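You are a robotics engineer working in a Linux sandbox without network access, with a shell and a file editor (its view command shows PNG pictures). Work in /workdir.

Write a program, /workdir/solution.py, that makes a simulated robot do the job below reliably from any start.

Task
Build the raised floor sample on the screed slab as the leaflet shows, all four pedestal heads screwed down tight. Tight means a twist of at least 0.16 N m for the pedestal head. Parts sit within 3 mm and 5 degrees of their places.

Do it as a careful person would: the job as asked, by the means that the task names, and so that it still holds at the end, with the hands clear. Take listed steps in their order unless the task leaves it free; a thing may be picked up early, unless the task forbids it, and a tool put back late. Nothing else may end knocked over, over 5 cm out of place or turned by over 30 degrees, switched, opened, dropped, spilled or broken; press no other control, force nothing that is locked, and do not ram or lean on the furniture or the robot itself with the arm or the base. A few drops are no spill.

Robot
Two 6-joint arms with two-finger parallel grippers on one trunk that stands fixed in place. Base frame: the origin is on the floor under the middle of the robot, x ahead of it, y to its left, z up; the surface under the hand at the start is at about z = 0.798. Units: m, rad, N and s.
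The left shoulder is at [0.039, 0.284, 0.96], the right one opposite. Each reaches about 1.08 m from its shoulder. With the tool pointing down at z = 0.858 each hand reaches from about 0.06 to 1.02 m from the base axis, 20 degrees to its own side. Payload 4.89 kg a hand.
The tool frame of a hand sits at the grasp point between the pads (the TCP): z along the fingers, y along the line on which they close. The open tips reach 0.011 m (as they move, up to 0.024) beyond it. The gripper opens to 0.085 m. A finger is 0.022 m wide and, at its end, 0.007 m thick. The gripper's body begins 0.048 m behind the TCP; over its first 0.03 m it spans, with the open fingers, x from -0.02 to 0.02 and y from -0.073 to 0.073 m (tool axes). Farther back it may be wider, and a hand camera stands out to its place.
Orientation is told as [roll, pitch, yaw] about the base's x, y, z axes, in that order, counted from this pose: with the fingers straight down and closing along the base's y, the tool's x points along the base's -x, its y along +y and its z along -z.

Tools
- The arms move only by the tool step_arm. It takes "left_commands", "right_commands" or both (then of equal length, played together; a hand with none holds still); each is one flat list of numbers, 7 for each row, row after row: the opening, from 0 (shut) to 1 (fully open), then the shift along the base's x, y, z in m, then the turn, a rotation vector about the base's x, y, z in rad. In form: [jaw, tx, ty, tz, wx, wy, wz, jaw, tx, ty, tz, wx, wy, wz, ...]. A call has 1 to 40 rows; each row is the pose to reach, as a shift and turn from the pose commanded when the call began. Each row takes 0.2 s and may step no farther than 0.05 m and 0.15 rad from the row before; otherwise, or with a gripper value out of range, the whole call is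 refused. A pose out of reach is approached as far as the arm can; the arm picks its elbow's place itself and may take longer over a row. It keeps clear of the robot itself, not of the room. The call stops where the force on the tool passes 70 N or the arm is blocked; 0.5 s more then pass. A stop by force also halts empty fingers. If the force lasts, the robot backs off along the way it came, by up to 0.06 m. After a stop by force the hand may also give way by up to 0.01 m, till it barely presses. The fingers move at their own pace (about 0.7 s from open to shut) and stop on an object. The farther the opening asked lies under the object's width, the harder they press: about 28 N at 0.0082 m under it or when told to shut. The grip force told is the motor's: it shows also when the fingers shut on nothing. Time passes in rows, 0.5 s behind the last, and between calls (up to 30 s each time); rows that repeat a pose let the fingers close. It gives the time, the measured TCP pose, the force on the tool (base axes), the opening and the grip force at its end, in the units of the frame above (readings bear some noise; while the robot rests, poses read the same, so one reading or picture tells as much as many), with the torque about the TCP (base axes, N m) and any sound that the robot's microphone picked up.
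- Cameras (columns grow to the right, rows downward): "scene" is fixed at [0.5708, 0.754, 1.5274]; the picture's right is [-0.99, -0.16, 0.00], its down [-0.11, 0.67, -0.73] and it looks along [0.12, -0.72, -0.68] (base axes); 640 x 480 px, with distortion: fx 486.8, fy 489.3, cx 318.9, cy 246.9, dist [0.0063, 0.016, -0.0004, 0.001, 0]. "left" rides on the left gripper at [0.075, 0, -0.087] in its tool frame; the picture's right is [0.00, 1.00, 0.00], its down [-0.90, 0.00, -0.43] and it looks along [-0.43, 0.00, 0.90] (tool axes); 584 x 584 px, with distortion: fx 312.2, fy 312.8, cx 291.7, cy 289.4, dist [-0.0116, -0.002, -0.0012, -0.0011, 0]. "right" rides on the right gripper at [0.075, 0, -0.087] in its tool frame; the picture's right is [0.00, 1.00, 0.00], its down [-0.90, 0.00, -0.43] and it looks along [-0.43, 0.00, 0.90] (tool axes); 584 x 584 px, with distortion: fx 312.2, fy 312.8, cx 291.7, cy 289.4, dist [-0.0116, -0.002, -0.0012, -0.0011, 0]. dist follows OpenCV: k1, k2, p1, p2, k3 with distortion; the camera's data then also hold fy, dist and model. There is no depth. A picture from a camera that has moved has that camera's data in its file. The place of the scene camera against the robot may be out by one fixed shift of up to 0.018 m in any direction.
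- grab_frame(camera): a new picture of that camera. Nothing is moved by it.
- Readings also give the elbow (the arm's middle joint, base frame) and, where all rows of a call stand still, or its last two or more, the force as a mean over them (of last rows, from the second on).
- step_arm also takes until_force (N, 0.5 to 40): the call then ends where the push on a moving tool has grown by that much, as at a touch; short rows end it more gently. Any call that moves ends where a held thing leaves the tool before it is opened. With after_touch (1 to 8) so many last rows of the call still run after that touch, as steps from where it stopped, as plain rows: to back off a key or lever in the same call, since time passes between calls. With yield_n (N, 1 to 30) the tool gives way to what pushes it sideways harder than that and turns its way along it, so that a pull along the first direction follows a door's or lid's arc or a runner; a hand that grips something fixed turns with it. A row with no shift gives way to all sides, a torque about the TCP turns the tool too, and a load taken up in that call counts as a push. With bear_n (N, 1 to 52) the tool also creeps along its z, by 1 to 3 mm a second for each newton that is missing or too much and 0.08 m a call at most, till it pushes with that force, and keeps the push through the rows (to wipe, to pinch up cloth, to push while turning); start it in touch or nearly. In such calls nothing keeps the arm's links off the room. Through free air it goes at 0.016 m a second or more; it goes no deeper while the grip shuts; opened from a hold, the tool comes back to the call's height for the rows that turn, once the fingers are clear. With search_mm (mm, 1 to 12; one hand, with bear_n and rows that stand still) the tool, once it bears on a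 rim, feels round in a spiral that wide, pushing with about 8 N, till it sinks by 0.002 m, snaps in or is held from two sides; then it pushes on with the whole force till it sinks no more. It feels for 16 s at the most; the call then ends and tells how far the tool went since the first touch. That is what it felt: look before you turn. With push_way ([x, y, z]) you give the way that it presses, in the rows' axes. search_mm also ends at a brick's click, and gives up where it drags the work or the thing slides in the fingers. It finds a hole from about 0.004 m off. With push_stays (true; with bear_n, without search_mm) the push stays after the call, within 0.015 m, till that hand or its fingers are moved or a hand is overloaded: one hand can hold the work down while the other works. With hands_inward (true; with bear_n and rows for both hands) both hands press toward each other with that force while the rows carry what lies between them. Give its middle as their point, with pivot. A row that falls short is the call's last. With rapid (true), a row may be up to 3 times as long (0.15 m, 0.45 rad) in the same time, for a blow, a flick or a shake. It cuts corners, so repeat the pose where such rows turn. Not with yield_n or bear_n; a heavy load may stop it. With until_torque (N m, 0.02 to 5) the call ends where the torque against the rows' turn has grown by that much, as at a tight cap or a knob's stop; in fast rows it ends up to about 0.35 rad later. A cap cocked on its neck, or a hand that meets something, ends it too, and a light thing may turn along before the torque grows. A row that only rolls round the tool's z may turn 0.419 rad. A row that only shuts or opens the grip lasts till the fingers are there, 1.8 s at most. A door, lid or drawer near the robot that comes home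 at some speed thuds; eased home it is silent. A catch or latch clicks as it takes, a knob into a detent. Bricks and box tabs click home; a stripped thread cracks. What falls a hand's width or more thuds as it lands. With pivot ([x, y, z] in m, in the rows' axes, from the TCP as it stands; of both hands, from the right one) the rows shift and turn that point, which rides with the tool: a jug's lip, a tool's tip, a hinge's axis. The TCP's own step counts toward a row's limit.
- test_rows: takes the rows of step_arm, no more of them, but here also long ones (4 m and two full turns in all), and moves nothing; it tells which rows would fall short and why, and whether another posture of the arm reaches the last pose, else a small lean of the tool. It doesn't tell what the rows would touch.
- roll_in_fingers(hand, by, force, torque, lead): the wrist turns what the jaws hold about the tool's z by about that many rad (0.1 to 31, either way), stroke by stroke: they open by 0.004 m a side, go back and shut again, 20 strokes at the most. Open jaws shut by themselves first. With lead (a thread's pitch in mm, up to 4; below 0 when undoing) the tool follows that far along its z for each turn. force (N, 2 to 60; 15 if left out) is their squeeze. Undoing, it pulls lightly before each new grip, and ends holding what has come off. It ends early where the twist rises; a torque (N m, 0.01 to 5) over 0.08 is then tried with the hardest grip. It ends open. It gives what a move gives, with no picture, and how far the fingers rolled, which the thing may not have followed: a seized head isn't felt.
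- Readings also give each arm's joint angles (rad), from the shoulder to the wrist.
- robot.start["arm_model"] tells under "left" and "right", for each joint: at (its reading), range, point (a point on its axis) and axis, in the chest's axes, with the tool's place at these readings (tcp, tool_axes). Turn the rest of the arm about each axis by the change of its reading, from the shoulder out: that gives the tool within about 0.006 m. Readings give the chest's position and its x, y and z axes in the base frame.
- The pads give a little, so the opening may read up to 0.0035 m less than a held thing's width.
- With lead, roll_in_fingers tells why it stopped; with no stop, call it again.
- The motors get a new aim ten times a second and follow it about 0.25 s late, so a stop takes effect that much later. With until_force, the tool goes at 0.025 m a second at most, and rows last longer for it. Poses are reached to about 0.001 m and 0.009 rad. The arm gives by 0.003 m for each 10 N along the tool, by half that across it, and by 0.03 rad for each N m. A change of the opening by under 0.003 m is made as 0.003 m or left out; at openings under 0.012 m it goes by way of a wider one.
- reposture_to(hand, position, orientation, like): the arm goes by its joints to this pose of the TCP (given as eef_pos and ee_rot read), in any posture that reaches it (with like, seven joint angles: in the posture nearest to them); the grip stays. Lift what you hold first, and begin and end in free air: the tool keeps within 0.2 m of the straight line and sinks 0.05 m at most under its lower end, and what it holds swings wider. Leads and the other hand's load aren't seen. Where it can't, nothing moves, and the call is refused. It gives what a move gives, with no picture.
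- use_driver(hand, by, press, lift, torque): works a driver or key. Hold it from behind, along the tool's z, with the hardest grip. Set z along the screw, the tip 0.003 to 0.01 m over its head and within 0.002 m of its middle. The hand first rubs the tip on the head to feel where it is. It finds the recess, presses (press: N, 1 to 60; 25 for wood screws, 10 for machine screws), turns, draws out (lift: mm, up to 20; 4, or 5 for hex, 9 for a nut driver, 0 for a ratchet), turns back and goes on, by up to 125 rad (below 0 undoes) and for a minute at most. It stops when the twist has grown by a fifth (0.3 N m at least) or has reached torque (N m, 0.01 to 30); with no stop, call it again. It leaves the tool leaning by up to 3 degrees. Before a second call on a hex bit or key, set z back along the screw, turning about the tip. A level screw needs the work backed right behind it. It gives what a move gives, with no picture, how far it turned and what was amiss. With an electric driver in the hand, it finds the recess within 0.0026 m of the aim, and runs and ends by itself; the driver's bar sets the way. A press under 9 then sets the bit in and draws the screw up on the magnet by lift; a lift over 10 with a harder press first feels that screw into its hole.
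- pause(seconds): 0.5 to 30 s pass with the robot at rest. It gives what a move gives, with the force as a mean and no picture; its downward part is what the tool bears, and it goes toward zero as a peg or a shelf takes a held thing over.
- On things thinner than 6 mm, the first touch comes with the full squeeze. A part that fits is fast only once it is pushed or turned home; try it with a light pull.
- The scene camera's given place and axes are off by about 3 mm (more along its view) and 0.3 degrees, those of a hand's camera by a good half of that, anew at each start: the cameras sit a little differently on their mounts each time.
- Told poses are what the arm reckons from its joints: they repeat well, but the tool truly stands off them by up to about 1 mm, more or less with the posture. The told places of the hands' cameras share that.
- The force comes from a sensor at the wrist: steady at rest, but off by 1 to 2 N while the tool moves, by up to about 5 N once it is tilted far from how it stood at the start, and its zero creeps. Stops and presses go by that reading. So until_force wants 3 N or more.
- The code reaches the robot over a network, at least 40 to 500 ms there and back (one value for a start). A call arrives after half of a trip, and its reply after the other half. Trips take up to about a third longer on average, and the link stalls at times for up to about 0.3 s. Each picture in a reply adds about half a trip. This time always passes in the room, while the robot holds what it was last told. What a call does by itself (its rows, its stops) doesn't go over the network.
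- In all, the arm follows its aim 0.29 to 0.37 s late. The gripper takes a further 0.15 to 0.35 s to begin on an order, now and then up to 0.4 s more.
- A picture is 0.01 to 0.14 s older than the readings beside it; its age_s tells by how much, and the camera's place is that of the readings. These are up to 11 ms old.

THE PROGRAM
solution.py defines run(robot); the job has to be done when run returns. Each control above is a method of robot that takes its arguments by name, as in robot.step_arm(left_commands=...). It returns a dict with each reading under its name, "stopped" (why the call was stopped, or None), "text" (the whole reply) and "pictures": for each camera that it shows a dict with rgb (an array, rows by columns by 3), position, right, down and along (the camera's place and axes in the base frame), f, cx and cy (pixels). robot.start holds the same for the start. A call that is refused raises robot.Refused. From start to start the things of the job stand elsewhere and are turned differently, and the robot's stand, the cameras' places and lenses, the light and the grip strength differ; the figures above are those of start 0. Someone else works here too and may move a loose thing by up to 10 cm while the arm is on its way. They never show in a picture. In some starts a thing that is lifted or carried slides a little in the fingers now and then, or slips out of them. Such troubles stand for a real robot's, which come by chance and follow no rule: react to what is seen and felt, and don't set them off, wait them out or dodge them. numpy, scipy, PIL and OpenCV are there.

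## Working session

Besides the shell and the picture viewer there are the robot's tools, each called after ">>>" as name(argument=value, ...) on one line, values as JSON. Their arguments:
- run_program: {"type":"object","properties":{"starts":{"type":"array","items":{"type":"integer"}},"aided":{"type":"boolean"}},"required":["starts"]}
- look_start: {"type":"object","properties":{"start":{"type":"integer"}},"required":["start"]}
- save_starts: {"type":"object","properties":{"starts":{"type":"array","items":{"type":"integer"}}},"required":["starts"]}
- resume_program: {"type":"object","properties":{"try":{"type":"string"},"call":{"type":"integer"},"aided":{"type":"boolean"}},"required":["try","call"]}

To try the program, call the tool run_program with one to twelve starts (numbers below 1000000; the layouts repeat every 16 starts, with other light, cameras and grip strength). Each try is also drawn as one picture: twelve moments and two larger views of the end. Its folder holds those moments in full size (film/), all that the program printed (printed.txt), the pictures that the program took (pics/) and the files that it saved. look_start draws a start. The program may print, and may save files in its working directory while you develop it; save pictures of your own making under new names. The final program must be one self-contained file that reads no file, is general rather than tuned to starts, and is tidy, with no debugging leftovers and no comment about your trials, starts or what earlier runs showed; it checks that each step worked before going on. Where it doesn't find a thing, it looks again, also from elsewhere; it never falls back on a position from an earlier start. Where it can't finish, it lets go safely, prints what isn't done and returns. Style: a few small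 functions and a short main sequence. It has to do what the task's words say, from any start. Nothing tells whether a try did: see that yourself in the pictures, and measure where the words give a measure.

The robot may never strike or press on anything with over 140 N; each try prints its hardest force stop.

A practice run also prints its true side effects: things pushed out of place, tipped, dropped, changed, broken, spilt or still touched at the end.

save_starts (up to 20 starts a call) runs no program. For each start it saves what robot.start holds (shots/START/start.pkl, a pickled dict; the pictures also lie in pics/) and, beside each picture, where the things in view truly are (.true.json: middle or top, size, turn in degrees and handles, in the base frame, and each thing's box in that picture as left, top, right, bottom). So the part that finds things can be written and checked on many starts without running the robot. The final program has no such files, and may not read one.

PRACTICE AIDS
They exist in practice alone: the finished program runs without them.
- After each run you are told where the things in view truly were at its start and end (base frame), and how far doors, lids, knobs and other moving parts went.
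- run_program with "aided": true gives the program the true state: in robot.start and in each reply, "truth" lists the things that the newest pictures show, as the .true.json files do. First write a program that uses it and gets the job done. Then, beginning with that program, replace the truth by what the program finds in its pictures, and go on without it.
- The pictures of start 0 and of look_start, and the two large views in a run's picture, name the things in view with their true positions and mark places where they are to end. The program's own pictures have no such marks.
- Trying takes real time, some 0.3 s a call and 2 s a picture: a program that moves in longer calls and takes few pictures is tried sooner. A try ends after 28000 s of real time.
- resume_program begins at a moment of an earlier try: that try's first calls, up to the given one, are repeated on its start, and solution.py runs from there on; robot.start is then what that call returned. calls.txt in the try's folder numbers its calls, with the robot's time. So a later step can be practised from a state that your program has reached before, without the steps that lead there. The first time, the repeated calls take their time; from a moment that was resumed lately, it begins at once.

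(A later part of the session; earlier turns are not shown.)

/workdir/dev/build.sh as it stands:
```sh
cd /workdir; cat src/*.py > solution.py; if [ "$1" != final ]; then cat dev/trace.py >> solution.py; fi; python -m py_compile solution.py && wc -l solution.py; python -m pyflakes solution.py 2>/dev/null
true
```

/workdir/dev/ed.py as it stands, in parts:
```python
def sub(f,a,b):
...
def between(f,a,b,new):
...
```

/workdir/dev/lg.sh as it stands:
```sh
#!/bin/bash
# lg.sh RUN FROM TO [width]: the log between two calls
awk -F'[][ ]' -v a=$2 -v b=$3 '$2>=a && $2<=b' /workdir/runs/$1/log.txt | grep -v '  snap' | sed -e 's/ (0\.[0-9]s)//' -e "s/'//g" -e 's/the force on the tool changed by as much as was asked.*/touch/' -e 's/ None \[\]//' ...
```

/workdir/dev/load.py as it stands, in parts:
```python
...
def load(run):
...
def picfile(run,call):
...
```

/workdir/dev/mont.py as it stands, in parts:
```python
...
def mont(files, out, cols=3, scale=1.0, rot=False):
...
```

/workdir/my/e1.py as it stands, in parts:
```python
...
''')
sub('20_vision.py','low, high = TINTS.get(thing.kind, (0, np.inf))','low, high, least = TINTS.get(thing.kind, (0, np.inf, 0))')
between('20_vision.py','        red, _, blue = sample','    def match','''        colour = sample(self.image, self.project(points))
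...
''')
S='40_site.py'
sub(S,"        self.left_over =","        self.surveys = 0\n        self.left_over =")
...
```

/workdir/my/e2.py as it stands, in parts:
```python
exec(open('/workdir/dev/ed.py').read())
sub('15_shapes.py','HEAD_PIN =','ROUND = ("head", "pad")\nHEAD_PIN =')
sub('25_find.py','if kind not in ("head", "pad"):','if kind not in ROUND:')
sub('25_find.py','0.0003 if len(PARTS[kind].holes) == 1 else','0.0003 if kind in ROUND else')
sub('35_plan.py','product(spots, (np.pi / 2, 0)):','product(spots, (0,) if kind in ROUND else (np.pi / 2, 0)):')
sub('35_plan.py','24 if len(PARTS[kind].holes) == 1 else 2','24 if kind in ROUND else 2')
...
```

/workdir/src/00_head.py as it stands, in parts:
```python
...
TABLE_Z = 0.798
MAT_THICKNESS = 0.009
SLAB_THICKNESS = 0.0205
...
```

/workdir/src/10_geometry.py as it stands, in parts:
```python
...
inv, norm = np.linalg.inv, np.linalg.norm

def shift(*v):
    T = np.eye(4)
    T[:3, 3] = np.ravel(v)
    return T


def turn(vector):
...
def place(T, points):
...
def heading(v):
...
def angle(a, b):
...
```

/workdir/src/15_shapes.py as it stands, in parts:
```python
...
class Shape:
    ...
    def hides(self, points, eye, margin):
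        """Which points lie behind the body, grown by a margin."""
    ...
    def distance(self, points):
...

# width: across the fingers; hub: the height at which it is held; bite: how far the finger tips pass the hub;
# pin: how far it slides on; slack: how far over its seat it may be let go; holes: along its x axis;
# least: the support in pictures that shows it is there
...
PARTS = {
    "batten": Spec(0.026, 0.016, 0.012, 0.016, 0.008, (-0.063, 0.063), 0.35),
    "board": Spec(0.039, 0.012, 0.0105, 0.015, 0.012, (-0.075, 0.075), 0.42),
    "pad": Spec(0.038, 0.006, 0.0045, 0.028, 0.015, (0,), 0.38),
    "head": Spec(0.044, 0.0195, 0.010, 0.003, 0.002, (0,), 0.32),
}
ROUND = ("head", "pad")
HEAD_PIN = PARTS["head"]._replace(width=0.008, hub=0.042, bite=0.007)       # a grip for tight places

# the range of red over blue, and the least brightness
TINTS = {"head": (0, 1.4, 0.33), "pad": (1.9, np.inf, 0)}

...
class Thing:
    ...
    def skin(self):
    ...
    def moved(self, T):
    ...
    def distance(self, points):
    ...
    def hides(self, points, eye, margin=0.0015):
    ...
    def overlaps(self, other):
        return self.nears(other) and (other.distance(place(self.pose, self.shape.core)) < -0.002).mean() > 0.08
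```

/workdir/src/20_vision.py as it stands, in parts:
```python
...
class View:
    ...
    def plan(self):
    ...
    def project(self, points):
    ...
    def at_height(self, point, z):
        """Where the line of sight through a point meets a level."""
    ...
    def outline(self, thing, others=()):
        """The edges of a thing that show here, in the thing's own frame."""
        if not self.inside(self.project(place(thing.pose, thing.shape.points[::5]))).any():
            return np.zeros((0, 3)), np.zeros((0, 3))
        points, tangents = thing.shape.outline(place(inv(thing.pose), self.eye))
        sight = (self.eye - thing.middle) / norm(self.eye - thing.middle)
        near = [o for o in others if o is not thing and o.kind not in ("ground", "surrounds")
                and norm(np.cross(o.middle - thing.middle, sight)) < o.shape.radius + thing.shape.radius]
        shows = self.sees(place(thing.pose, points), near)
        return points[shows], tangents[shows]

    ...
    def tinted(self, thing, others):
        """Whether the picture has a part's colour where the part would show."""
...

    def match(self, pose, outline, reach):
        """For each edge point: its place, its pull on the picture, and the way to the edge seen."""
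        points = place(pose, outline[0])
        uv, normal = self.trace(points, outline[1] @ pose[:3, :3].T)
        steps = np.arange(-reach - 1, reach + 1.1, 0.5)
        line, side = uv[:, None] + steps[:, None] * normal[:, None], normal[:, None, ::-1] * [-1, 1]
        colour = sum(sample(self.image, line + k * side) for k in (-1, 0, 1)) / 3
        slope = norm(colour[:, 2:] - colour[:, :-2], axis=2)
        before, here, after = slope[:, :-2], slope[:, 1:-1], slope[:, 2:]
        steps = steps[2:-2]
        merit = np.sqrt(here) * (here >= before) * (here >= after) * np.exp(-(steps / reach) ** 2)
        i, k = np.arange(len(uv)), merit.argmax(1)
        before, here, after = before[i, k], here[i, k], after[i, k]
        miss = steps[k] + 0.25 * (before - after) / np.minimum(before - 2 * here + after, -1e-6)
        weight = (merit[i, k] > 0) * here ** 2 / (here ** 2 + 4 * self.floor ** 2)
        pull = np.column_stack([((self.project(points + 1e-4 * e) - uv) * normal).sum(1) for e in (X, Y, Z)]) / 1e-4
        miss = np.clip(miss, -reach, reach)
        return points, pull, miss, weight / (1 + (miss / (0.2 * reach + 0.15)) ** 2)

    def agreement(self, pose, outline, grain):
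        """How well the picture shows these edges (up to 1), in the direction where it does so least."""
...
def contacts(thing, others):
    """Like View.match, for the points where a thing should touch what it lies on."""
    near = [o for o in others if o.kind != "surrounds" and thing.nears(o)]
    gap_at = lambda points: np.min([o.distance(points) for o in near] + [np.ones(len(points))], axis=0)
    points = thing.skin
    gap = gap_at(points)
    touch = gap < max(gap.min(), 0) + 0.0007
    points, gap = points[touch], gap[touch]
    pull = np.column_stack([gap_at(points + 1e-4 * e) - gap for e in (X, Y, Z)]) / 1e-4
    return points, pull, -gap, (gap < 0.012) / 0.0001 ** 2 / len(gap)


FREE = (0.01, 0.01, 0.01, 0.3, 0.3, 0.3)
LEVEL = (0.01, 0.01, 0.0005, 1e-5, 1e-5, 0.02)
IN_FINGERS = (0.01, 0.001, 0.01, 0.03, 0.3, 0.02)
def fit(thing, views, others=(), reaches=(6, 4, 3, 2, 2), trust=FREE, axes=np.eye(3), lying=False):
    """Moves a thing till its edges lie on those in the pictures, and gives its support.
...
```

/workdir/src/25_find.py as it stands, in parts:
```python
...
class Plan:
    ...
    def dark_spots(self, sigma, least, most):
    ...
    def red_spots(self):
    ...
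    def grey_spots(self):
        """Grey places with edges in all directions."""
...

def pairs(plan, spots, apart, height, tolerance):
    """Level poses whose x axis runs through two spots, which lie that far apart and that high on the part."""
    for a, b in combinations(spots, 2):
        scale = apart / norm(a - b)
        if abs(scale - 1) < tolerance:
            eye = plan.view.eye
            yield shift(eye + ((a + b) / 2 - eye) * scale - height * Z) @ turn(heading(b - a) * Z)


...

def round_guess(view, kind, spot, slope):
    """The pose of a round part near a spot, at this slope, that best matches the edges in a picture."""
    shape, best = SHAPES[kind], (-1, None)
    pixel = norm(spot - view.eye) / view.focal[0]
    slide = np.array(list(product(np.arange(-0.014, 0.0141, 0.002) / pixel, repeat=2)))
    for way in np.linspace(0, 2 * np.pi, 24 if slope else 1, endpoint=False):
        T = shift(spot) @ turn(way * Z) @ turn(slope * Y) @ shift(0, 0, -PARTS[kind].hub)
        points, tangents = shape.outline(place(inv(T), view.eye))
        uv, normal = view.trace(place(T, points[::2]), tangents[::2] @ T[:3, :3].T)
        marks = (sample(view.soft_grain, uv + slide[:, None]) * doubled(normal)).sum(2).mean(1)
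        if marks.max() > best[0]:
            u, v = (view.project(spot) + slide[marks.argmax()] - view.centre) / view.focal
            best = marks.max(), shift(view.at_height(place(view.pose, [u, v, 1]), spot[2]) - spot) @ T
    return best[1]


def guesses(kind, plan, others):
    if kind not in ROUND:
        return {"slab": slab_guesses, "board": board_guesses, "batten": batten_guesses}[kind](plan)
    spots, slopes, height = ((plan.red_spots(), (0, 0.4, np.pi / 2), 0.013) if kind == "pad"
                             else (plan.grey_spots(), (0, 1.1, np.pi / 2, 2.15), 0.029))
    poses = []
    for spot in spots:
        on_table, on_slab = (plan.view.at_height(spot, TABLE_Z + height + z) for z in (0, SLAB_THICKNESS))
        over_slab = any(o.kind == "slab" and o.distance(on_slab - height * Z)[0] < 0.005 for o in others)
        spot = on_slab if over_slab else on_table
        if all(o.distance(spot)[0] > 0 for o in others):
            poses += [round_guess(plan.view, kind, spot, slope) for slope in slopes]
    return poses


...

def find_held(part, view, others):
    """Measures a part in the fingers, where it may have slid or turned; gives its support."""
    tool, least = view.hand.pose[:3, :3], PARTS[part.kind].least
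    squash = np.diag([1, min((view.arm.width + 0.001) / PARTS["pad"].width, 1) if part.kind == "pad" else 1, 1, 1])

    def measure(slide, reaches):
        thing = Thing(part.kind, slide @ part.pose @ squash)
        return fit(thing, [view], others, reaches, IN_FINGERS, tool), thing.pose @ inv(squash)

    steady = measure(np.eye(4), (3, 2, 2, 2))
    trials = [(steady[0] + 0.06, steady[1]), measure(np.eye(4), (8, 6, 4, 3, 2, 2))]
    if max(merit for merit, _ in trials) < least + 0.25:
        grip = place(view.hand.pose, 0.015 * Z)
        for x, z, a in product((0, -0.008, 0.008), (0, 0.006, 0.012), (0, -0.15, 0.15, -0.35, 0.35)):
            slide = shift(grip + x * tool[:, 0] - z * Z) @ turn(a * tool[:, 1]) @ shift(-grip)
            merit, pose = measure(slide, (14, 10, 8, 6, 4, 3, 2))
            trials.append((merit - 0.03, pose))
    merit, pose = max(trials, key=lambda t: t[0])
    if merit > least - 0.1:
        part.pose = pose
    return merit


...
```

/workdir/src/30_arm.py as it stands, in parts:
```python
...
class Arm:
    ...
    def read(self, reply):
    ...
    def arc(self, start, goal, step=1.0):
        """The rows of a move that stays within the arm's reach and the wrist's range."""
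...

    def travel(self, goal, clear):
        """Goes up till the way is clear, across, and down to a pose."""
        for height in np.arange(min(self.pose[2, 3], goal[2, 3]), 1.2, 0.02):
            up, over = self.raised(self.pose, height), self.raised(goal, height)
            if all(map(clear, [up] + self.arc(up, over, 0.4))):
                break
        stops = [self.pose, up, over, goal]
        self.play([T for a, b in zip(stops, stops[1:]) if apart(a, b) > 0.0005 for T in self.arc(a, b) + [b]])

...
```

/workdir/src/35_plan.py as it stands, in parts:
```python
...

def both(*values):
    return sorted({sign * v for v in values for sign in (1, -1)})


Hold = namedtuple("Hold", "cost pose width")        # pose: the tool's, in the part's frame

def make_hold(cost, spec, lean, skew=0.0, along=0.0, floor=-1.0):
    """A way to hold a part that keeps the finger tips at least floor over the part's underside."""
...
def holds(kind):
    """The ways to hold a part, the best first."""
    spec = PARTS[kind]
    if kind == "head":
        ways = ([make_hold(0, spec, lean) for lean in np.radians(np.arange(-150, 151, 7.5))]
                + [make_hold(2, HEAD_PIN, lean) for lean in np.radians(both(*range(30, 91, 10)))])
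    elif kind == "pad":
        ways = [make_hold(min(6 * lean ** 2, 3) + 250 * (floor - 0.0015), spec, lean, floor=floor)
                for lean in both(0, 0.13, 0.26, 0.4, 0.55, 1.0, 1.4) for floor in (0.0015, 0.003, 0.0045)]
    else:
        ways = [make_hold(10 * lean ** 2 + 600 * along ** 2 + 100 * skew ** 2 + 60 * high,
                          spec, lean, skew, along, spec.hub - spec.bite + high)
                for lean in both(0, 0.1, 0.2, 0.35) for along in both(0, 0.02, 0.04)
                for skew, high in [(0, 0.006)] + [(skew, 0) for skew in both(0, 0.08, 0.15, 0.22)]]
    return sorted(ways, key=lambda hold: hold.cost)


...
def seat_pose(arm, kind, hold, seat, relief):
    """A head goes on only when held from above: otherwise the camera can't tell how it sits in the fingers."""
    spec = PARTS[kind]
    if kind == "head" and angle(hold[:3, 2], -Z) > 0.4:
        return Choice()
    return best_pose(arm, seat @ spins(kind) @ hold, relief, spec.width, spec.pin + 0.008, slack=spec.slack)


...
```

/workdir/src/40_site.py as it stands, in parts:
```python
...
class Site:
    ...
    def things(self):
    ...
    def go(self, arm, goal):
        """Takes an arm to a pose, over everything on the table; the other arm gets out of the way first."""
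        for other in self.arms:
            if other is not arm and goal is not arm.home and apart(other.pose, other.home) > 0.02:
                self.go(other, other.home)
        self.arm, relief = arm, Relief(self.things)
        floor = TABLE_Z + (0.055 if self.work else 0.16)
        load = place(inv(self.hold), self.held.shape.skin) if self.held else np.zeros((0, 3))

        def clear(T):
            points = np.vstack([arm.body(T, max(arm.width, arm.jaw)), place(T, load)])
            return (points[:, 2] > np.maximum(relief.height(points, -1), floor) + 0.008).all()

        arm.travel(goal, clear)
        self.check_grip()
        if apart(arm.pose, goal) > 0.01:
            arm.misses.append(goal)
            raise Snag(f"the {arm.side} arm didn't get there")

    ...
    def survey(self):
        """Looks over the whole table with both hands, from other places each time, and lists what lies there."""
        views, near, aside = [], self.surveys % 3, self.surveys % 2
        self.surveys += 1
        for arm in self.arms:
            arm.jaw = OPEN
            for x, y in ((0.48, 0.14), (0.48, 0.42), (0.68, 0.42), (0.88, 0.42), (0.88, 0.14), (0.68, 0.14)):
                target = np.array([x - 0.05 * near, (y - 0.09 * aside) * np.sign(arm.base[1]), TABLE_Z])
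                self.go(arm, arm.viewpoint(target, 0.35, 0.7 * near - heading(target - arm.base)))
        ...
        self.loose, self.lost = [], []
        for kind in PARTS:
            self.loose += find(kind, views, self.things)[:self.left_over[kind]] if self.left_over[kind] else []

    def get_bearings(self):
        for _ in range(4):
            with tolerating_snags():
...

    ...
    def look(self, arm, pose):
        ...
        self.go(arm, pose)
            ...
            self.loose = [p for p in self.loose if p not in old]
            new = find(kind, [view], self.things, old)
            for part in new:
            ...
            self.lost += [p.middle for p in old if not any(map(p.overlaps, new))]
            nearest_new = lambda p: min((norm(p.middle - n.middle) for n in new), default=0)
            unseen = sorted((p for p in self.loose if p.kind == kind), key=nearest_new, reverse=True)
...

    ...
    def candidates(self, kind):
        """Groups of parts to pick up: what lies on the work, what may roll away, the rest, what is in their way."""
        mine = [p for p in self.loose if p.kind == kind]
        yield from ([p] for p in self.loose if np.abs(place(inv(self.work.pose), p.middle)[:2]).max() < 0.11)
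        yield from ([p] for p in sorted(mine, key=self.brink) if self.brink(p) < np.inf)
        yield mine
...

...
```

```bash
cd /workdir; dev/lg.sh 013_start60 385 430 150 | grep "choose\|survey\|look\|inspect\|grasp"; python - <<'E'
import pickle
f=open('runs/013_start60/truths.pkl','rb')
while True:
    try: n,t=pickle.load(f)
    except EOFError: break
    if n in (338,346,389): print(n,[(x['centre'],x['tilt'],x.get('turned')) for x in t if 'floorboard' in x['name']])
E
cat > my/v.py <<'E'
exec(open('/workdir/dev/load.py').read())
fs=[picfile('013_start60',c) for c in (338,340,342,344,346)]+[picfile('013_start57',258)]
mont(fs,'/workdir/my/m1.png',3,.8,True)
E
python my/v.py
```

```text
[387 t1116] inspect height 1.2
[387 t1116] choose board left cost 1.1 at [743.5, 352.3, 814.1] tilt 0 lean 0 slant 0.01 open 0.055 hold [0.0, 0.0, 30.3] 
[389 t1119] look {board: 1} lost 0 sharp [board 0.84]
[389 t1119] choose board left cost 0.5 at [743.7, 352.2, 814.1] tilt 0 lean 0 slant 0.00 open 0.055 hold [0.0, 0.0, 30.3]  err [-0.3, 0.2, 0.1] tilt 0
[392 t1127] grasp w 0.0389 off [-0.3, -0.3, 0.3]
[402 t1141] inspect height -0.7
[402 t1141] choose NONE
[427 t1177] survey slab [650.4, 99.8, 807.0] {board: 1} (5.4s)
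[427 t1177] choose board right cost 1.5 at [626.7, -106.8, 813.9] tilt 0 lean 0 slant -0.00 open 0.055 hold [0.0, 0.0, 30.3] 
[429 t1186] look {board: 1} lost 0 sharp [board 0.91]
[429 t1186] choose board right cost 0.7 at [627.0, -106.4, 814.0] tilt 0 lean 0 slant 0.00 open 0.055 hold [0.0, 0.0, 30.3]  err [1.0, 0.6, 0.0] tilt 
338 [([0.735, 0.098, 0.915], 0, None), ([0.606, 0.352, 0.814], 0, None), ([0.693, 0.099, 0.915], 0, None), ([0.744, 0.352, 0.814], 0, None), ([0.714, 0.167, 0.93], 0, None)]
346 [([0.735, 0.098, 0.915], 0, None), ([0.606, 0.352, 0.814], 0, None), ([0.693, 0.099, 0.915], 0, None), ([0.744, 0.352, 0.814], 0, None), ([0.714, 0.167, 0.93], 0, None)]
389 [([0.735, 0.098, 0.915], 0, None), ([0.651, 0.099, 0.915], 0, None), ([0.693, 0.099, 0.915], 0, None), ([0.744, 0.352, 0.814], 0, None), ([0.714, 0.168, 0.93], 0, None)]
```

View /workdir/my/m1.png

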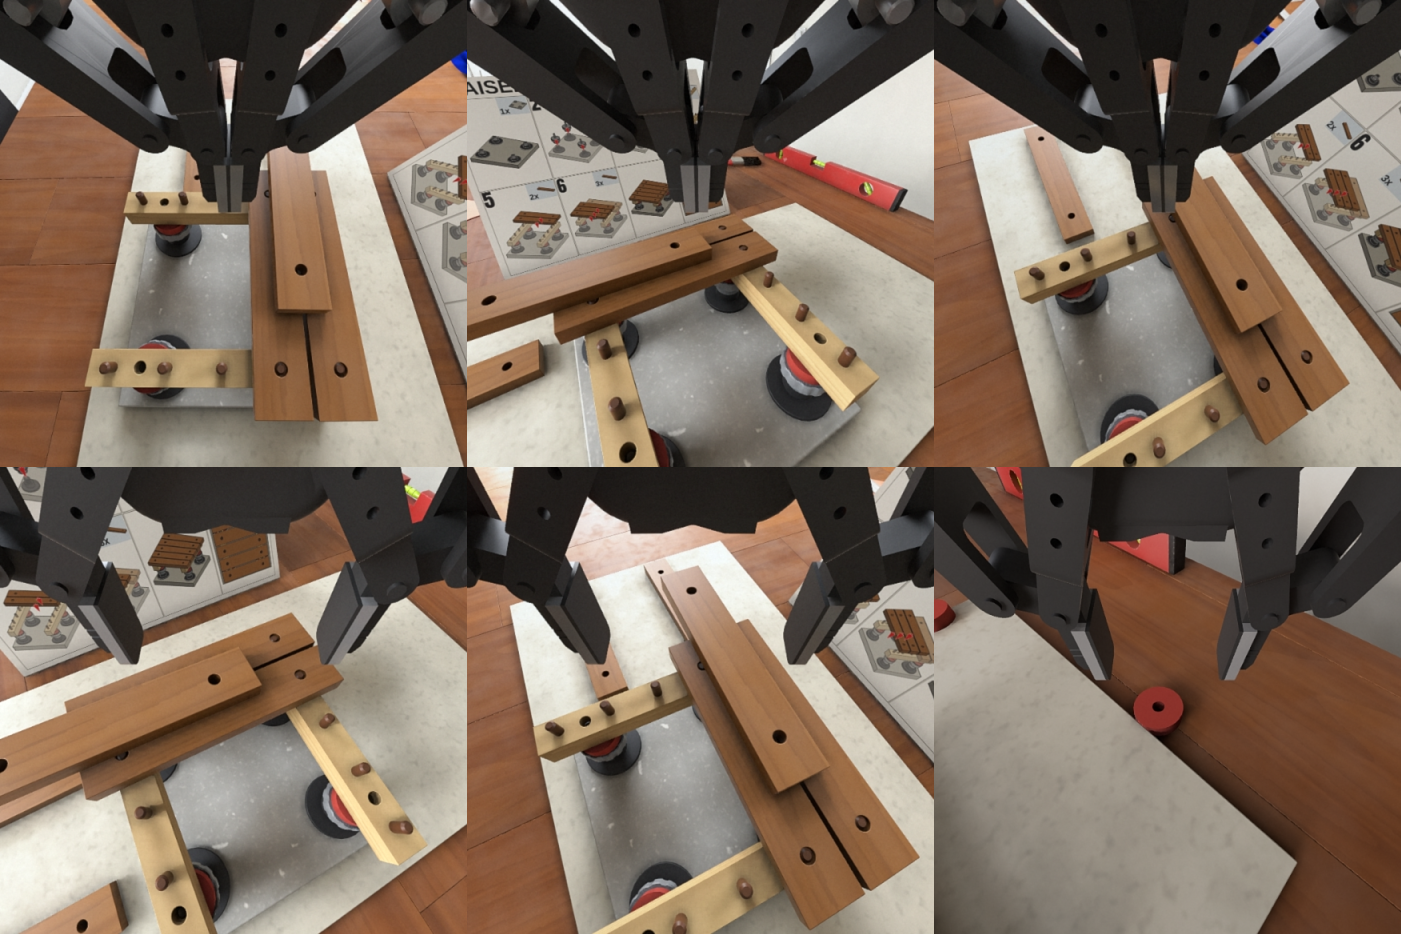

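```bash
cd /workdir; python - <<'E'
import pickle
f=open('runs/013_start60/truths.pkl','rb');last=None
while True:
    try: n,t=pickle.load(f)
    except EOFError: break
    if n>=389:
        b=[(x['centre'],x['tilt']) for x in t if 'floorboard' in x['name']][-1:]
        if b!=last: print(n,b)
        last=b
E
dev/lg.sh 013_start60 392 410 200 | grep -v "measure_work\|find_"; grep "  snap" runs/013_start60/log.txt | awk -F'[][ ]' '$2>=398 && $2<=412'
```

```text
389 [([0.714, 0.168, 0.93], 0)]
396 [([0.626, -0.107, 0.814], 0)]
434 [([0.626, -0.106, 0.874], 0)]
436 [([0.566, 0.102, 0.939], 0)]
439 [([0.567, 0.101, 0.922], 1)]
442 [([0.567, 0.101, 0.915], 0)]
[392 t1127] grasp w 0.0389 off [-0.3, -0.3, 0.3]
[397 t1136] left {until_force: 5} [608.8, 99.5, 944.6] F [-0.7, -0.2, 1.2] w 0.0389 stopped in row 11 (left hand): touch
[398 t1138] left {bear_n: 6, push_way: [0, 0, -1]} [608.7, 99.5, 944.4] F [-2.2, 0.7, 7.0] w 0.0389
[399 t1138] misfit board [0.9, 6.7]
[401 t1141] set_on done
[402 t1141] inspect height -0.7
[402 t1141] install ======== board {head: 0, pad: 0, batten: 0, board: 1} empty next seat board 0.04 (1.2s)
[402 t1141] choose NONE
[399 t1138]   snap left [606.4, 24.5, 1030.8]
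[402 t1141]   snap left [606.9, 24.7, 1088.3]
[404 t1144]   snap left [371.1, 91.2, 1146.7]
[406 t1147]   snap left [388.7, 372.3, 1148.7]
[408 t1149]   snap left [571.2, 370.3, 1147.3]
[410 t1152]   snap left [771.7, 371.7, 1147.3]
[412 t1155]   snap left [770.5, 90.6, 1147.3]
```

```bash
cd /workdir; cat dev/t5.py dev/r5.sh; cp -r src my/src_013
```

```text
exec(open('dev/load.py').read())
cv2.setNumThreads(1)
NAME={'slab':'slab','head':'head','pad':'pad','batten':'batten','board':'floorboard'}
def colour(t,vs,others):
    out=[]
    for v in vs:
        P=place(t.pose,t.shape.core[::3]);P=P[v.sees(P,others)]
        if len(P)>10: out.append(np.median(np.log(np.maximum(sample(v.image,v.project(P)[None])[0],0)+10),0))
    if not out: return '-'
    o=np.array(out);r,g,b=o.T
    return f'warm {np.median(r-b):.2f}({(r-b).min():.2f},{(r-b).max():.2f}) red {np.median(r-2*g+b):.2f}({(r-2*g+b).min():.2f}) L {o.mean():.1f}'
for k in map(int,sys.argv[1:]):
    run=RUNS[k];vs,arms,tr=load(run);sv=[v for v in vs if v.tag=='survey'];t0=time.time()
    c=[t for t in tr if 'slab' in t['name']][0]['centre']
    slab=Thing('slab',shift(c[0],c[1],.807));calibrate(slab,vs,arms);mat=Thing('mat',slab.pose@shift(.04,0,0));things=[slab,Thing('surrounds',mat.pose),Thing('ground',mat.pose)]
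    print(run,'mat',support(mat,sv,[slab]),'slab',[round(t.merit,2) for t in find('slab',sv,[])])
    for kind in('batten','board','pad','head'):
        t1=time.time();f=find(kind,sv,things);T=[t for t in tr if NAME[kind] in t['name']]
        used=set()
        for t in f:
            d=[norm(t.middle-x['centre']) for x in T];j=int(np.argmin(d));P=t.skin;gap=min((P[:,2]-.798).min(),mat.distance(P).min())
            if d[j]<.02: used.add(j);w=f"ok {d[j]*1000:.1f}mm {np.degrees(angle(t.axis,Z))-T[j]['tilt']:.0f}deg"
            else: w=f'FALSE {(t.middle-slab.pose[:3,3]).round(2)}'
            print(f'  {k} {kind} {t.merit:.2f} n=0 gap {gap*1000:.1f}  {w}')
        print(f'  {k} {kind} {time.time()-t1:.0f}s',''.join(f" MISS{x['centre']}" for j,x in enumerate(T) if j not in used),flush=True);things+=f[:len(T)]
export OMP_NUM_THREADS=1; (python dev/t5.py 0 1 2 3 4 5 6 7 > my/o1 2>&1 &  python dev/t5.py 8 9 10 11 12 13 14 15 > my/o2 2>&1; wait); cat my/o1 my/o2 > my/o
grep -E "MISS|Error|line" my/o
for k in batten board pad head; do echo "== $k"; grep -E "$k.*FALSE" my/o | sort -k3,3nr | head -6;  grep -E "$k.*ok" my/o | sort -k3,3n | head -8; echo worst; grep -E "$k.*ok" my/o | sort -k8,8nr | head -4;  grep -E "$k.*ok" my/o | grep -vE " -?[012]deg"; grep -E "$k [0-9]+s" my/o | awk '{printf "%s ",$3}'; echo; done
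```

```bash
cd /workdir; cat > my/e3.py <<'E'
exec(open('/workdir/dev/ed.py').read())
sub('35_plan.py','''def both(*values):
    return sorted({sign * v for v in values for sign in (1, -1)})


''','')
sub('10_geometry.py','def shift(*v):','''def both(*values):
    return sorted({sign * v for v in values for sign in (1, -1)})


def shift(*v):''')
sub('20_vision.py','    def match(','''    def unexplained(self, things):
        """The picture's edges, without those of these things."""
        known = np.zeros(self.size[::-1], np.uint8)
        for thing in (t for t in things if t.kind not in UNSEEN):
            u, v = self.project(place(thing.pose, self.outline(thing, things)[0])).round().astype(int).T
            known[v, u] = 1
        return self.soft_grain * (cv2.dilate(known, np.ones((7, 7))) == 0)[..., None]

    def match(''')
sub('20_vision.py','o.kind not in ("ground", "surrounds")','o.kind not in UNSEEN')
sub('15_shapes.py','''
# width: across''','''UNSEEN = ("ground", "surrounds")                            # shapes that stand for no edges in pictures

# width: across''')
between('15_shapes.py','HEAD_PIN =','\n# the range','''
# thin places to hold by: for a head in a tight spot, and for a batten that lies on its side
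HEAD_PIN = PARTS["head"]._replace(width=0.008, hub=0.042, bite=0.007)
BATTEN_PEG = PARTS["batten"]._replace(width=0.008, hub=0.038, bite=0.005)
''')
between('25_find.py','def pairs(','def round_guess','''def pairs(plan, spots, apart, anywhere):
    """Poses whose x axis runs through two spots which lie that far apart: level and low ones, or any."""
    slopes, top = (both(0, 0.12, 0.25, 0.45, 0.7), 0.17) if anywhere else ([0], 0.065)
    for (a, b), slope in product(combinations(spots - plan.view.eye, 2), slopes):
        rise = b * apart * np.sin(slope) / b[2]
        p, q = np.array([(b - a) @ rise, rise @ rise - apart ** 2]) / ((b - a) @ (b - a))
        scale = np.sqrt(p * p - min(q, 0)) - p
        middle = plan.view.eye + (scale * (a + b) + rise) / 2
        if q < 0 and abs(rise[2]) / 2 - 0.015 < middle[2] - TABLE_Z < top:
            yield shift(middle) @ turn(heading(scale * (b - a) + rise) * Z) @ turn(-slope * Y)


def slab_guesses(plan):
    for T in pairs(plan, plan.dark_spots(0.02, 0.12, 8), 0.15, False):
        foot = T[:3, 3] - 0.028 * Z
        T = shift(plan.view.at_height(foot, TABLE_Z + MAT_THICKNESS) - T[:3, 3]) @ T
        for side in (-1, 1):
            pose = T @ shift(0, side * 0.063, 0) @ turn(np.pi / 2 * Z)
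            yield pose if pose[0, 0] > 0 else pose @ turn(np.pi * Z)


def bar_guesses(kind, plan, anywhere):
    """Poses of a board or batten with two of its holes or pegs on dark spots."""
    if kind == "board":
        apart, anchors = 0.15, [shift(0, 0, -0.015)]
    else:
        rolls = both(0, np.pi / 2 * anywhere)
        apart, anchors = 0.126, [shift(0, 0, -0.024)] + [turn(roll * X) @ shift(x, 0, -0.033)
                                                         for roll in rolls for x in both(0.021)]
    return [T @ anchor for T in pairs(plan, plan.dark_spots(0.003, 0.05, 50), apart, anywhere) for anchor in anchors]


''')
between('25_find.py','def guesses(','def find_held','''def round_guesses(kind, plan, others, anywhere):
    """Poses of a pad or head at each spot of its colour, at the levels where something would bear it."""
    spots, slopes, height = ((plan.red_spots(), (0, 0.4, np.pi / 2), 0.013) if kind == "pad"
                             else (plan.grey_spots(), (0, 1.1, np.pi / 2, 2.15), 0.029))
    for spot, level in product(spots, (0.02, 0.04, 0.065) if anywhere else (0, SLAB_THICKNESS)):
        spot = plan.view.at_height(spot, TABLE_Z + height + level)
        if gap(spot, others) > 0.002 and gap(spot, bearers(others, anywhere)) < height + 0.008:
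            yield from (round_guess(plan.view, kind, spot, slope) for slope in slopes)


def bearers(things, anywhere):
    return [t for t in things if t.kind in ("ground", "slab") or anywhere and t.kind in PARTS]


def laid(thing, view, under, sink):
    """A thing slid along the line of sight, from a little lower down, till it lies on what is under it."""
    for _ in range(4):
        if abs(sink) < 0.025:
            thing = thing.moved(shift(view.at_height(thing.middle, thing.middle[2] - sink) - thing.middle))
        sink = gap(thing.skin, under)
    return thing


def shortlist(kind, view, others, anywhere):
    """The guesses that best match those edges in a picture which the others don't account for."""
    poses = (slab_guesses(view.plan) if kind == "slab" else
             round_guesses(kind, view.plan, others, anywhere) if kind in ROUND else
             bar_guesses(kind, view.plan, anywhere))
    grain, ranked = view.unexplained(others), []
    for thing in (Thing(kind, pose) for pose in poses):
        outline = view.outline(thing)
        if len(outline[0]) > 40:
            thing.merit = view.agreement(thing.pose, outline, grain)
            ranked += [thing] * bool(thing.merit > 0.05)
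    for thing in sorted(ranked, key=lambda t: -t.merit)[:16]:
        high, low = (laid(thing, view, bearers(others, anywhere), sink) for sink in (0, MAT_THICKNESS))
        yield from [high] + [low] * bool(others and apart(high.pose, low.pose) > 0.003) + [thing] * anywhere


def find(kind, views, others, seeds=(), wanted=0):
    """The things of a kind that the pictures show besides the others, the clearest first.

    If fewer than wanted lie about in the usual ways, they are also sought tilted and on top of things."""
    found, least = [], PARTS[kind].least if kind in PARTS else 0.35

    def weigh(thing, view):
        thing.merit = fit(thing, views, others, lying=True)
        rivals = [t for t in found if thing.overlaps(t) or norm(thing.middle - t.middle) < 0.02]
        if (all(merit < thing.merit for merit in [least] + [t.merit for t in rivals]) and view.tinted(thing, others)
                and (not others or gap(thing.skin, others) < 0.006)):
            found[:] = [t for t in found if t not in rivals] + [thing]

    for seed in seeds:
        weigh(Thing(kind, seed.pose), views[0])
    for anywhere, view in product((False, True), views):
        if anywhere and len(found) >= wanted:
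            break
        known = others + [t for t in found if t.merit > 1.7 * least]
        for thing in shortlist(kind, view, known, anywhere):
            if (not any(map(thing.overlaps, known))
                    and fit(thing, [view], others, (5, 3, 2), NEARBY, lying=True) > least - 0.1):
                weigh(thing, view)
    return sorted(found, key=lambda t: -t.merit)


''')
sub('20_vision.py','LEVEL = (','NEARBY = (0.005, 0.005, 0.005, 0.1, 0.1, 0.1)\nLEVEL = (')
sub('15_shapes.py','''(other.distance(place(self.pose, self.shape.core)) < -0.002).mean() > 0.08
''','''(other.distance(place(self.pose, self.shape.core)) < -0.002).mean() > 0.08

    def lies_on(self, other):
        return other is not self and other.hides(self.skin, self.middle - 10 * Z, -0.003).any()


def gap(points, things):
    """How near these points come to any of the things."""
    return min((thing.distance(points).min() for thing in things), default=np.inf)
''')
between('20_vision.py','    gap_at = lambda','\n\nFREE =','''
    def gaps_at(points):
        return np.min([o.distance(points) for o in near] + [np.ones(len(points))], axis=0)

    gaps = gaps_at(thing.skin)
    touch = gaps < max(gaps.min(), 0) + 0.0007
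    points, gaps = thing.skin[touch], gaps[touch]
    pull = np.column_stack([gaps_at(points + 1e-4 * e) - gaps for e in (X, Y, Z)]) / 1e-4
    return points, pull, -gaps, (gaps < 0.012) / 0.0001 ** 2 / len(gaps)
''')
sub('35_plan.py','''    return sorted(ways, key=lambda hold: hold.cost)''','''    if kind == "batten":
        pegs = [make_hold(3, BATTEN_PEG, lean, floor=0.0255) for lean in np.radians([50, 60, 70])]
        ways += [hold._replace(pose=turn(a * Z) @ hold.pose) for hold in pegs for a in both(np.pi / 2)]
        ways += [hold._replace(pose=turn(a * Z) @ make_hold(3, BATTEN_PEG, -lean, floor=0.0255).pose)
                 for hold in pegs[:1] for lean in np.radians([50, 60, 70]) for a in both(np.pi / 2)][:0]
    return sorted(ways, key=lambda hold: hold.cost)''')
between('35_plan.py','        pegs = [make_hold','    return sorted(ways','''        pegs = [make_hold(3, BATTEN_PEG, lean, floor=0.0255) for lean in np.radians(both(50, 60, 70))]
        ways += [hold._replace(pose=turn(np.pi / 2 * Z) @ hold.pose) for hold in pegs]
''')
sub('35_plan.py','''"""A head goes on only when held from above: otherwise the camera can't tell how it sits in the fingers."""''','''"""A part goes on only when held from above: otherwise the camera can't tell how it sits in the fingers."""''')
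sub('35_plan.py','if kind == "head" and angle(hold[:3, 2], -Z) > 0.4:','if angle(hold[:3, 2], -Z) > 0.45:')
S='40_site.py'
between(S,'        for kind in PARTS:\n            self.loose += find','\n    def get_bearings','''        for kind, count in sorted((+self.left_over).items(), key=lambda item: list(PARTS).index(item[0])):
            self.loose += find(kind, views, self.things, wanted=count)[:count]
''')
sub(S,'new = find(kind, [view], self.things, old)','''unseen = [p for p in self.loose if p.kind == kind]
            new = find(kind, [view], self.things, old, self.left_over[kind] - len(unseen))''')
between(S,'            nearest_new =','            known =','''            unseen.sort(key=lambda p: -gap(p.middle, new))
''')
sub(S,'''        yield from ([p] for p in self.loose if np.abs(place(inv(self.work.pose), p.middle)[:2]).max() < 0.11)
''','''        perched = [p for p in self.loose if any(map(p.lies_on, [self.work] + self.loose))]
        yield from ([p] for p in sorted(perched, key=lambda p: -p.middle[2]))
''')
sub(S,'what lies on the work, what may','what lies on things, what may')
sub('30_arm.py','def travel(self, goal, clear):','def travel(self, goal, clear, pace):')
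sub('30_arm.py','for T in self.arc(a, b) + [b]])','for T in self.arc(a, b, pace) + [b]])')
sub(S,'arm.travel(goal, clear)','arm.travel(goal, clear, 0.6 if self.held else 1.0)')
E
python my/e3.py && sed -i "s/f=find(kind,sv,things);T=\[t for t in tr if NAME\[kind\] in t\['name'\]\]/T=[t for t in tr if NAME[kind] in t['name']];f=find(kind,sv,things,wanted=len(T))/" dev/t5.py && bash dev/build.sh && time bash dev/r5.sh 2>&1 | cut -c1-100
```

```text
1486 solution.py
  File "/workdir/dev/t5.py", line 18, in <module>
  File "/workdir/src/25_find.py", line 159, in find
  File "/workdir/src/25_find.py", line 136, in shortlist
  File "/workdir/src/25_find.py", line 136, in <genexpr>
  File "/workdir/src/25_find.py", line 120, in laid
TypeError: 'numpy.float64' object is not callable
  File "/workdir/dev/t5.py", line 18, in <module>
  File "/workdir/src/25_find.py", line 159, in find
  File "/workdir/src/25_find.py", line 136, in shortlist
  File "/workdir/src/25_find.py", line 136, in <genexpr>
  File "/workdir/src/25_find.py", line 120, in laid
TypeError: 'numpy.float64' object is not callable
== batten
  0 batten 0.62 n=0 gap -0.5  ok 0.8mm 0deg
  0 batten 0.62 n=0 gap -0.7  ok 0.7mm 2deg
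  8 batten 0.65 n=0 gap -0.5  ok 0.4mm 1deg
  8 batten 0.72 n=0 gap -0.2  ok 0.3mm 0deg
worst
  0 batten 0.62 n=0 gap -0.5  ok 0.8mm 0deg
  0 batten 0.62 n=0 gap -0.7  ok 0.7mm 2deg
  8 batten 0.65 n=0 gap -0.5  ok 0.4mm 1deg
  8 batten 0.72 n=0 gap -0.2  ok 0.3mm 0deg
5s 5s 
== board
worst

== pad
worst

== head
worst

real	0m8.927s
user	0m16.648s
sys	0m0.468s
```

```bash
cd /workdir; ls; wc -l src/*.py; cat dev/t5.py; cat dev/r5.sh; cat dev/trace.py
```

```text
__pycache__
dev
my
pics
runs
shots
solution.py
src
start0
   39 src/00_head.py
   50 src/10_geometry.py
  212 src/15_shapes.py
  213 src/20_vision.py
  196 src/25_find.py
  156 src/30_arm.py
  162 src/35_plan.py
  381 src/40_site.py
 1409 total
exec(open('dev/load.py').read())
cv2.setNumThreads(1)
NAME={'slab':'slab','head':'head','pad':'pad','batten':'batten','board':'floorboard'}
def colour(t,vs,others):
    out=[]
    for v in vs:
        P=place(t.pose,t.shape.core[::3]);P=P[v.sees(P,others)]
        if len(P)>10: out.append(np.median(np.log(np.maximum(sample(v.image,v.project(P)[None])[0],0)+10),0))
    if not out: return '-'
    o=np.array(out);r,g,b=o.T
    return f'warm {np.median(r-b):.2f}({(r-b).min():.2f},{(r-b).max():.2f}) red {np.median(r-2*g+b):.2f}({(r-2*g+b).min():.2f}) L {o.mean():.1f}'
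for k in map(int,sys.argv[1:]):
    run=RUNS[k];vs,arms,tr=load(run);sv=[v for v in vs if v.tag=='survey'];t0=time.time()
    c=[t for t in tr if 'slab' in t['name']][0]['centre']
    slab=Thing('slab',shift(c[0],c[1],.807));calibrate(slab,vs,arms);mat=Thing('mat',slab.pose@shift(.04,0,0));things=[slab,Thing('surrounds',mat.pose),Thing('ground',mat.pose)]
    print(run,'mat',support(mat,sv,[slab]),'slab',[round(t.merit,2) for t in find('slab',sv,[])])
    for kind in('batten','board','pad','head'):
        t1=time.time();T=[t for t in tr if NAME[kind] in t['name']];f=find(kind,sv,things,wanted=len(T))
        used=set()
        for t in f:
            d=[norm(t.middle-x['centre']) for x in T];j=int(np.argmin(d));P=t.skin;gap=min((P[:,2]-.798).min(),mat.distance(P).min())
            if d[j]<.02: used.add(j);w=f"ok {d[j]*1000:.1f}mm {np.degrees(angle(t.axis,Z))-T[j]['tilt']:.0f}deg"
            else: w=f'FALSE {(t.middle-slab.pose[:3,3]).round(2)}'
            print(f'  {k} {kind} {t.merit:.2f} n=0 gap {gap*1000:.1f}  {w}')
        print(f'  {k} {kind} {time.time()-t1:.0f}s',''.join(f" MISS{x['centre']}" for j,x in enumerate(T) if j not in used),flush=True);things+=f[:len(T)]
export OMP_NUM_THREADS=1; (python dev/t5.py 0 1 2 3 4 5 6 7 > my/o1 2>&1 &  python dev/t5.py 8 9 10 11 12 13 14 15 > my/o2 2>&1; wait); cat my/o1 my/o2 > my/o
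grep -E "MISS|Error|line" my/o
for k in batten board pad head; do echo "== $k"; grep -E "$k.*FALSE" my/o | sort -k3,3nr | head -6;  grep -E "$k.*ok" my/o | sort -k3,3n | head -8; echo worst; grep -E "$k.*ok" my/o | sort -k8,8nr | head -4;  grep -E "$k.*ok" my/o | grep -vE " -?[012]deg"; grep -E "$k [0-9]+s" my/o | awk '{printf "%s ",$3}'; echo; done


# ======== development tracing (not part of the final program)
import time as _time, traceback as _tb, pickle as _pk
_G = {'n': 0, 'truth': [], 'clock': 0}
_NAME = {'slab': 'slab', 'head': 'head', 'pad': 'pad', 'batten': 'batten', 'board': 'floorboard'}
_tf = open('truths.pkl', 'wb')
_log = open('log.txt', 'w')
def _say(*a):
    print(f"[{_G['n']} t{_G['clock']:.0f}]", *a, file=_log, flush=True)
def _r(v, k=1000): return np.round(np.array(v) * k, 1).tolist()
def _err(t):
    T = [x for x in _G['truth'] if _NAME[t.kind] in x['name']]
    if not T: return ''
    x = min(T, key=lambda x: norm(t.middle - x['centre']))
    m = t.middle if t.kind != 'slab' else place(t.pose, .025 * Z)
    return f" err {_r(m - x['centre'])} tilt {np.degrees(angle(t.axis, Z)):.0f}/{x['tilt']}"
class _Robot:
    def __init__(s, r): s.r, s.start, s.Refused = r, r.start, r.Refused
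    def __getattr__(s, name):
        def call(**kw):
            out = getattr(s.r, name)(**kw); _G['n'] += 1; _G['clock'] = out.get('clock', _G['clock'])
            if name == 'grab_frame':
                _pk.dump((_G['n'], out.get('truth')), _tf); _tf.flush()
                _G['truth'] = out.get('truth', []); _say('  snap', kw['camera'], _r(out['pictures'][kw['camera']]['position']))
            else:
                side = kw.get('hand') or ('left' if 'left_commands' in kw else 'right')
                opts = {k: v for k, v in kw.items() if 'commands' not in k}
                extra = [l[:150] for l in out['text'].split('\n') if not l.startswith(('left_', 'right_', 'chest', 'clock', 'truth', 'stopped')) and 'joints allow' not in l]
                if opts or out['stopped'] or extra:
                    _say('  ', name, side, opts, _r(out[side + '_eef_pos']), 'F', out[side + '_contact_force'], 'w', out[side + '_gripper_width'], str(out['stopped'])[:90], extra)
            return out
        return call
def _wrap(cls, name, after):
    f = getattr(cls, name) if cls else globals()[name]
    def g(*a, **k):
        t0 = _time.process_time()
        try: out = f(*a, **k)
        except Snag as e:
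            if not getattr(e, 'said', 0): _say('SNAG in', name, e); e.said = 1
            raise
        m = after(out, *a)
        if m: _say(name, m, f'({_time.process_time() - t0:.1f}s)')
        return out
    if cls: setattr(cls, name, g)
    else: globals()[name] = g
_D = lambda T: f"lean {np.degrees(angle(T[:3, 2], -Z)):.0f} slant {T[2, 1]:.2f}"
_wrap(Site, 'survey', lambda o, s, *a: f"slab {_r(s.work.pose[:3, 3])} {dict(Counter(p.kind for p in s.loose))}")
_wrap(Site, 'look', lambda o, s, *a: f"{dict(Counter(p.kind for p in s.loose))} lost {len(s.lost)} sharp {[p.kind + f' {p.merit:.2f}' for p in s.loose if p.sharp]}")
_wrap(Site, 'choose', lambda c, s, *a: f"{c.part.kind} {c.arm.side} cost {c.cost:.1f} at {_r(c.part.middle)} tilt {np.degrees(angle(c.part.axis, Z)):.0f} {_D(c.tool)} open {c.opening:.3f} hold {_r(c.hold[:3, 3])} {_err(c.part) if c.part.sharp else ''}" if c else 'NONE')
_wrap(Site, 'grasp', lambda o, s, c: f"w {c.arm.width} off {_r((c.arm.pose - c.tool)[:3, 3])}")
_wrap(None, 'find_held', lambda m, p, v, o: f"{m:.2f} in tool {_r(place(inv(v.hand.pose), p.middle))} axis {np.round(v.hand.pose[:3, :3].T @ p.axis, 2)} w {v.arm.width}{_err(p)}")
_wrap(Site, 'measure_work', lambda o, s, v, ot: f"{o} {support(s.work, v, s.loose + ot):.2f} {_r(s.work.pose[:3, 3])} yaw {np.degrees(heading(s.work.pose[:3, 0])):.2f}{_err(s.work)}")
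_wrap(Site, 'misfit', lambda o, s, p, seat: f"{p.kind} {_r(o)}" if p is s.held else '')
_wrap(None, 'find_seated', lambda o, k, *a: f"{o.merit:.2f}{_err(o)}" if o else 'NOTHING')
_wrap(Site, 'inspect', lambda o, *a: f"height {o and round(o * 1000, 1)}")
_wrap(Site, 'set_on', lambda o, s, *a: 'done' if o else 'NOT AS HELD')
_wrap(Site, 'set_aside', lambda o, s: 'done')
_wrap(Site, 'push_home', lambda o, s, *a: 'done')
_wrap(Site, 'tighten', lambda o, s, *a: 'done')
_wrap(Site, 'go', lambda o, s, a, g: f"{a.side} off {apart(a.pose, g) * 1000:.1f} spare {a.spare(g):.3f}" if apart(a.pose, g) > .003 else '')
def _next(s):
    n = len(STEPS) - s.left_over.total()
    if n == len(STEPS): return ''
    k, seat = STEPS[n]; m = []
    for h in (0, .005, .01):
        t = Thing(k, shift(h * Z) @ s.work.pose @ seat); tl = .001 if k in ('head', 'pad') else .05
        m.append(fit(t, [_G['view']], [s.work], trust=(.0002, .0002, .005, tl, tl, tl)))
    return f'empty next seat {k} {max(m):.2f}'
_wrap(Arm, 'snap', lambda o, a: _G.update(view=o))
_wrap(Site, 'install', lambda o, s, k, seat: f"======== {k} {dict(s.left_over)} {_next(s)}")
_run = run
def run(robot):
    try: _run(_Robot(robot))
    except Exception:
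        _say(_tb.format_exc()); raise
    finally: _say('END cpu', round(_time.process_time()))
```

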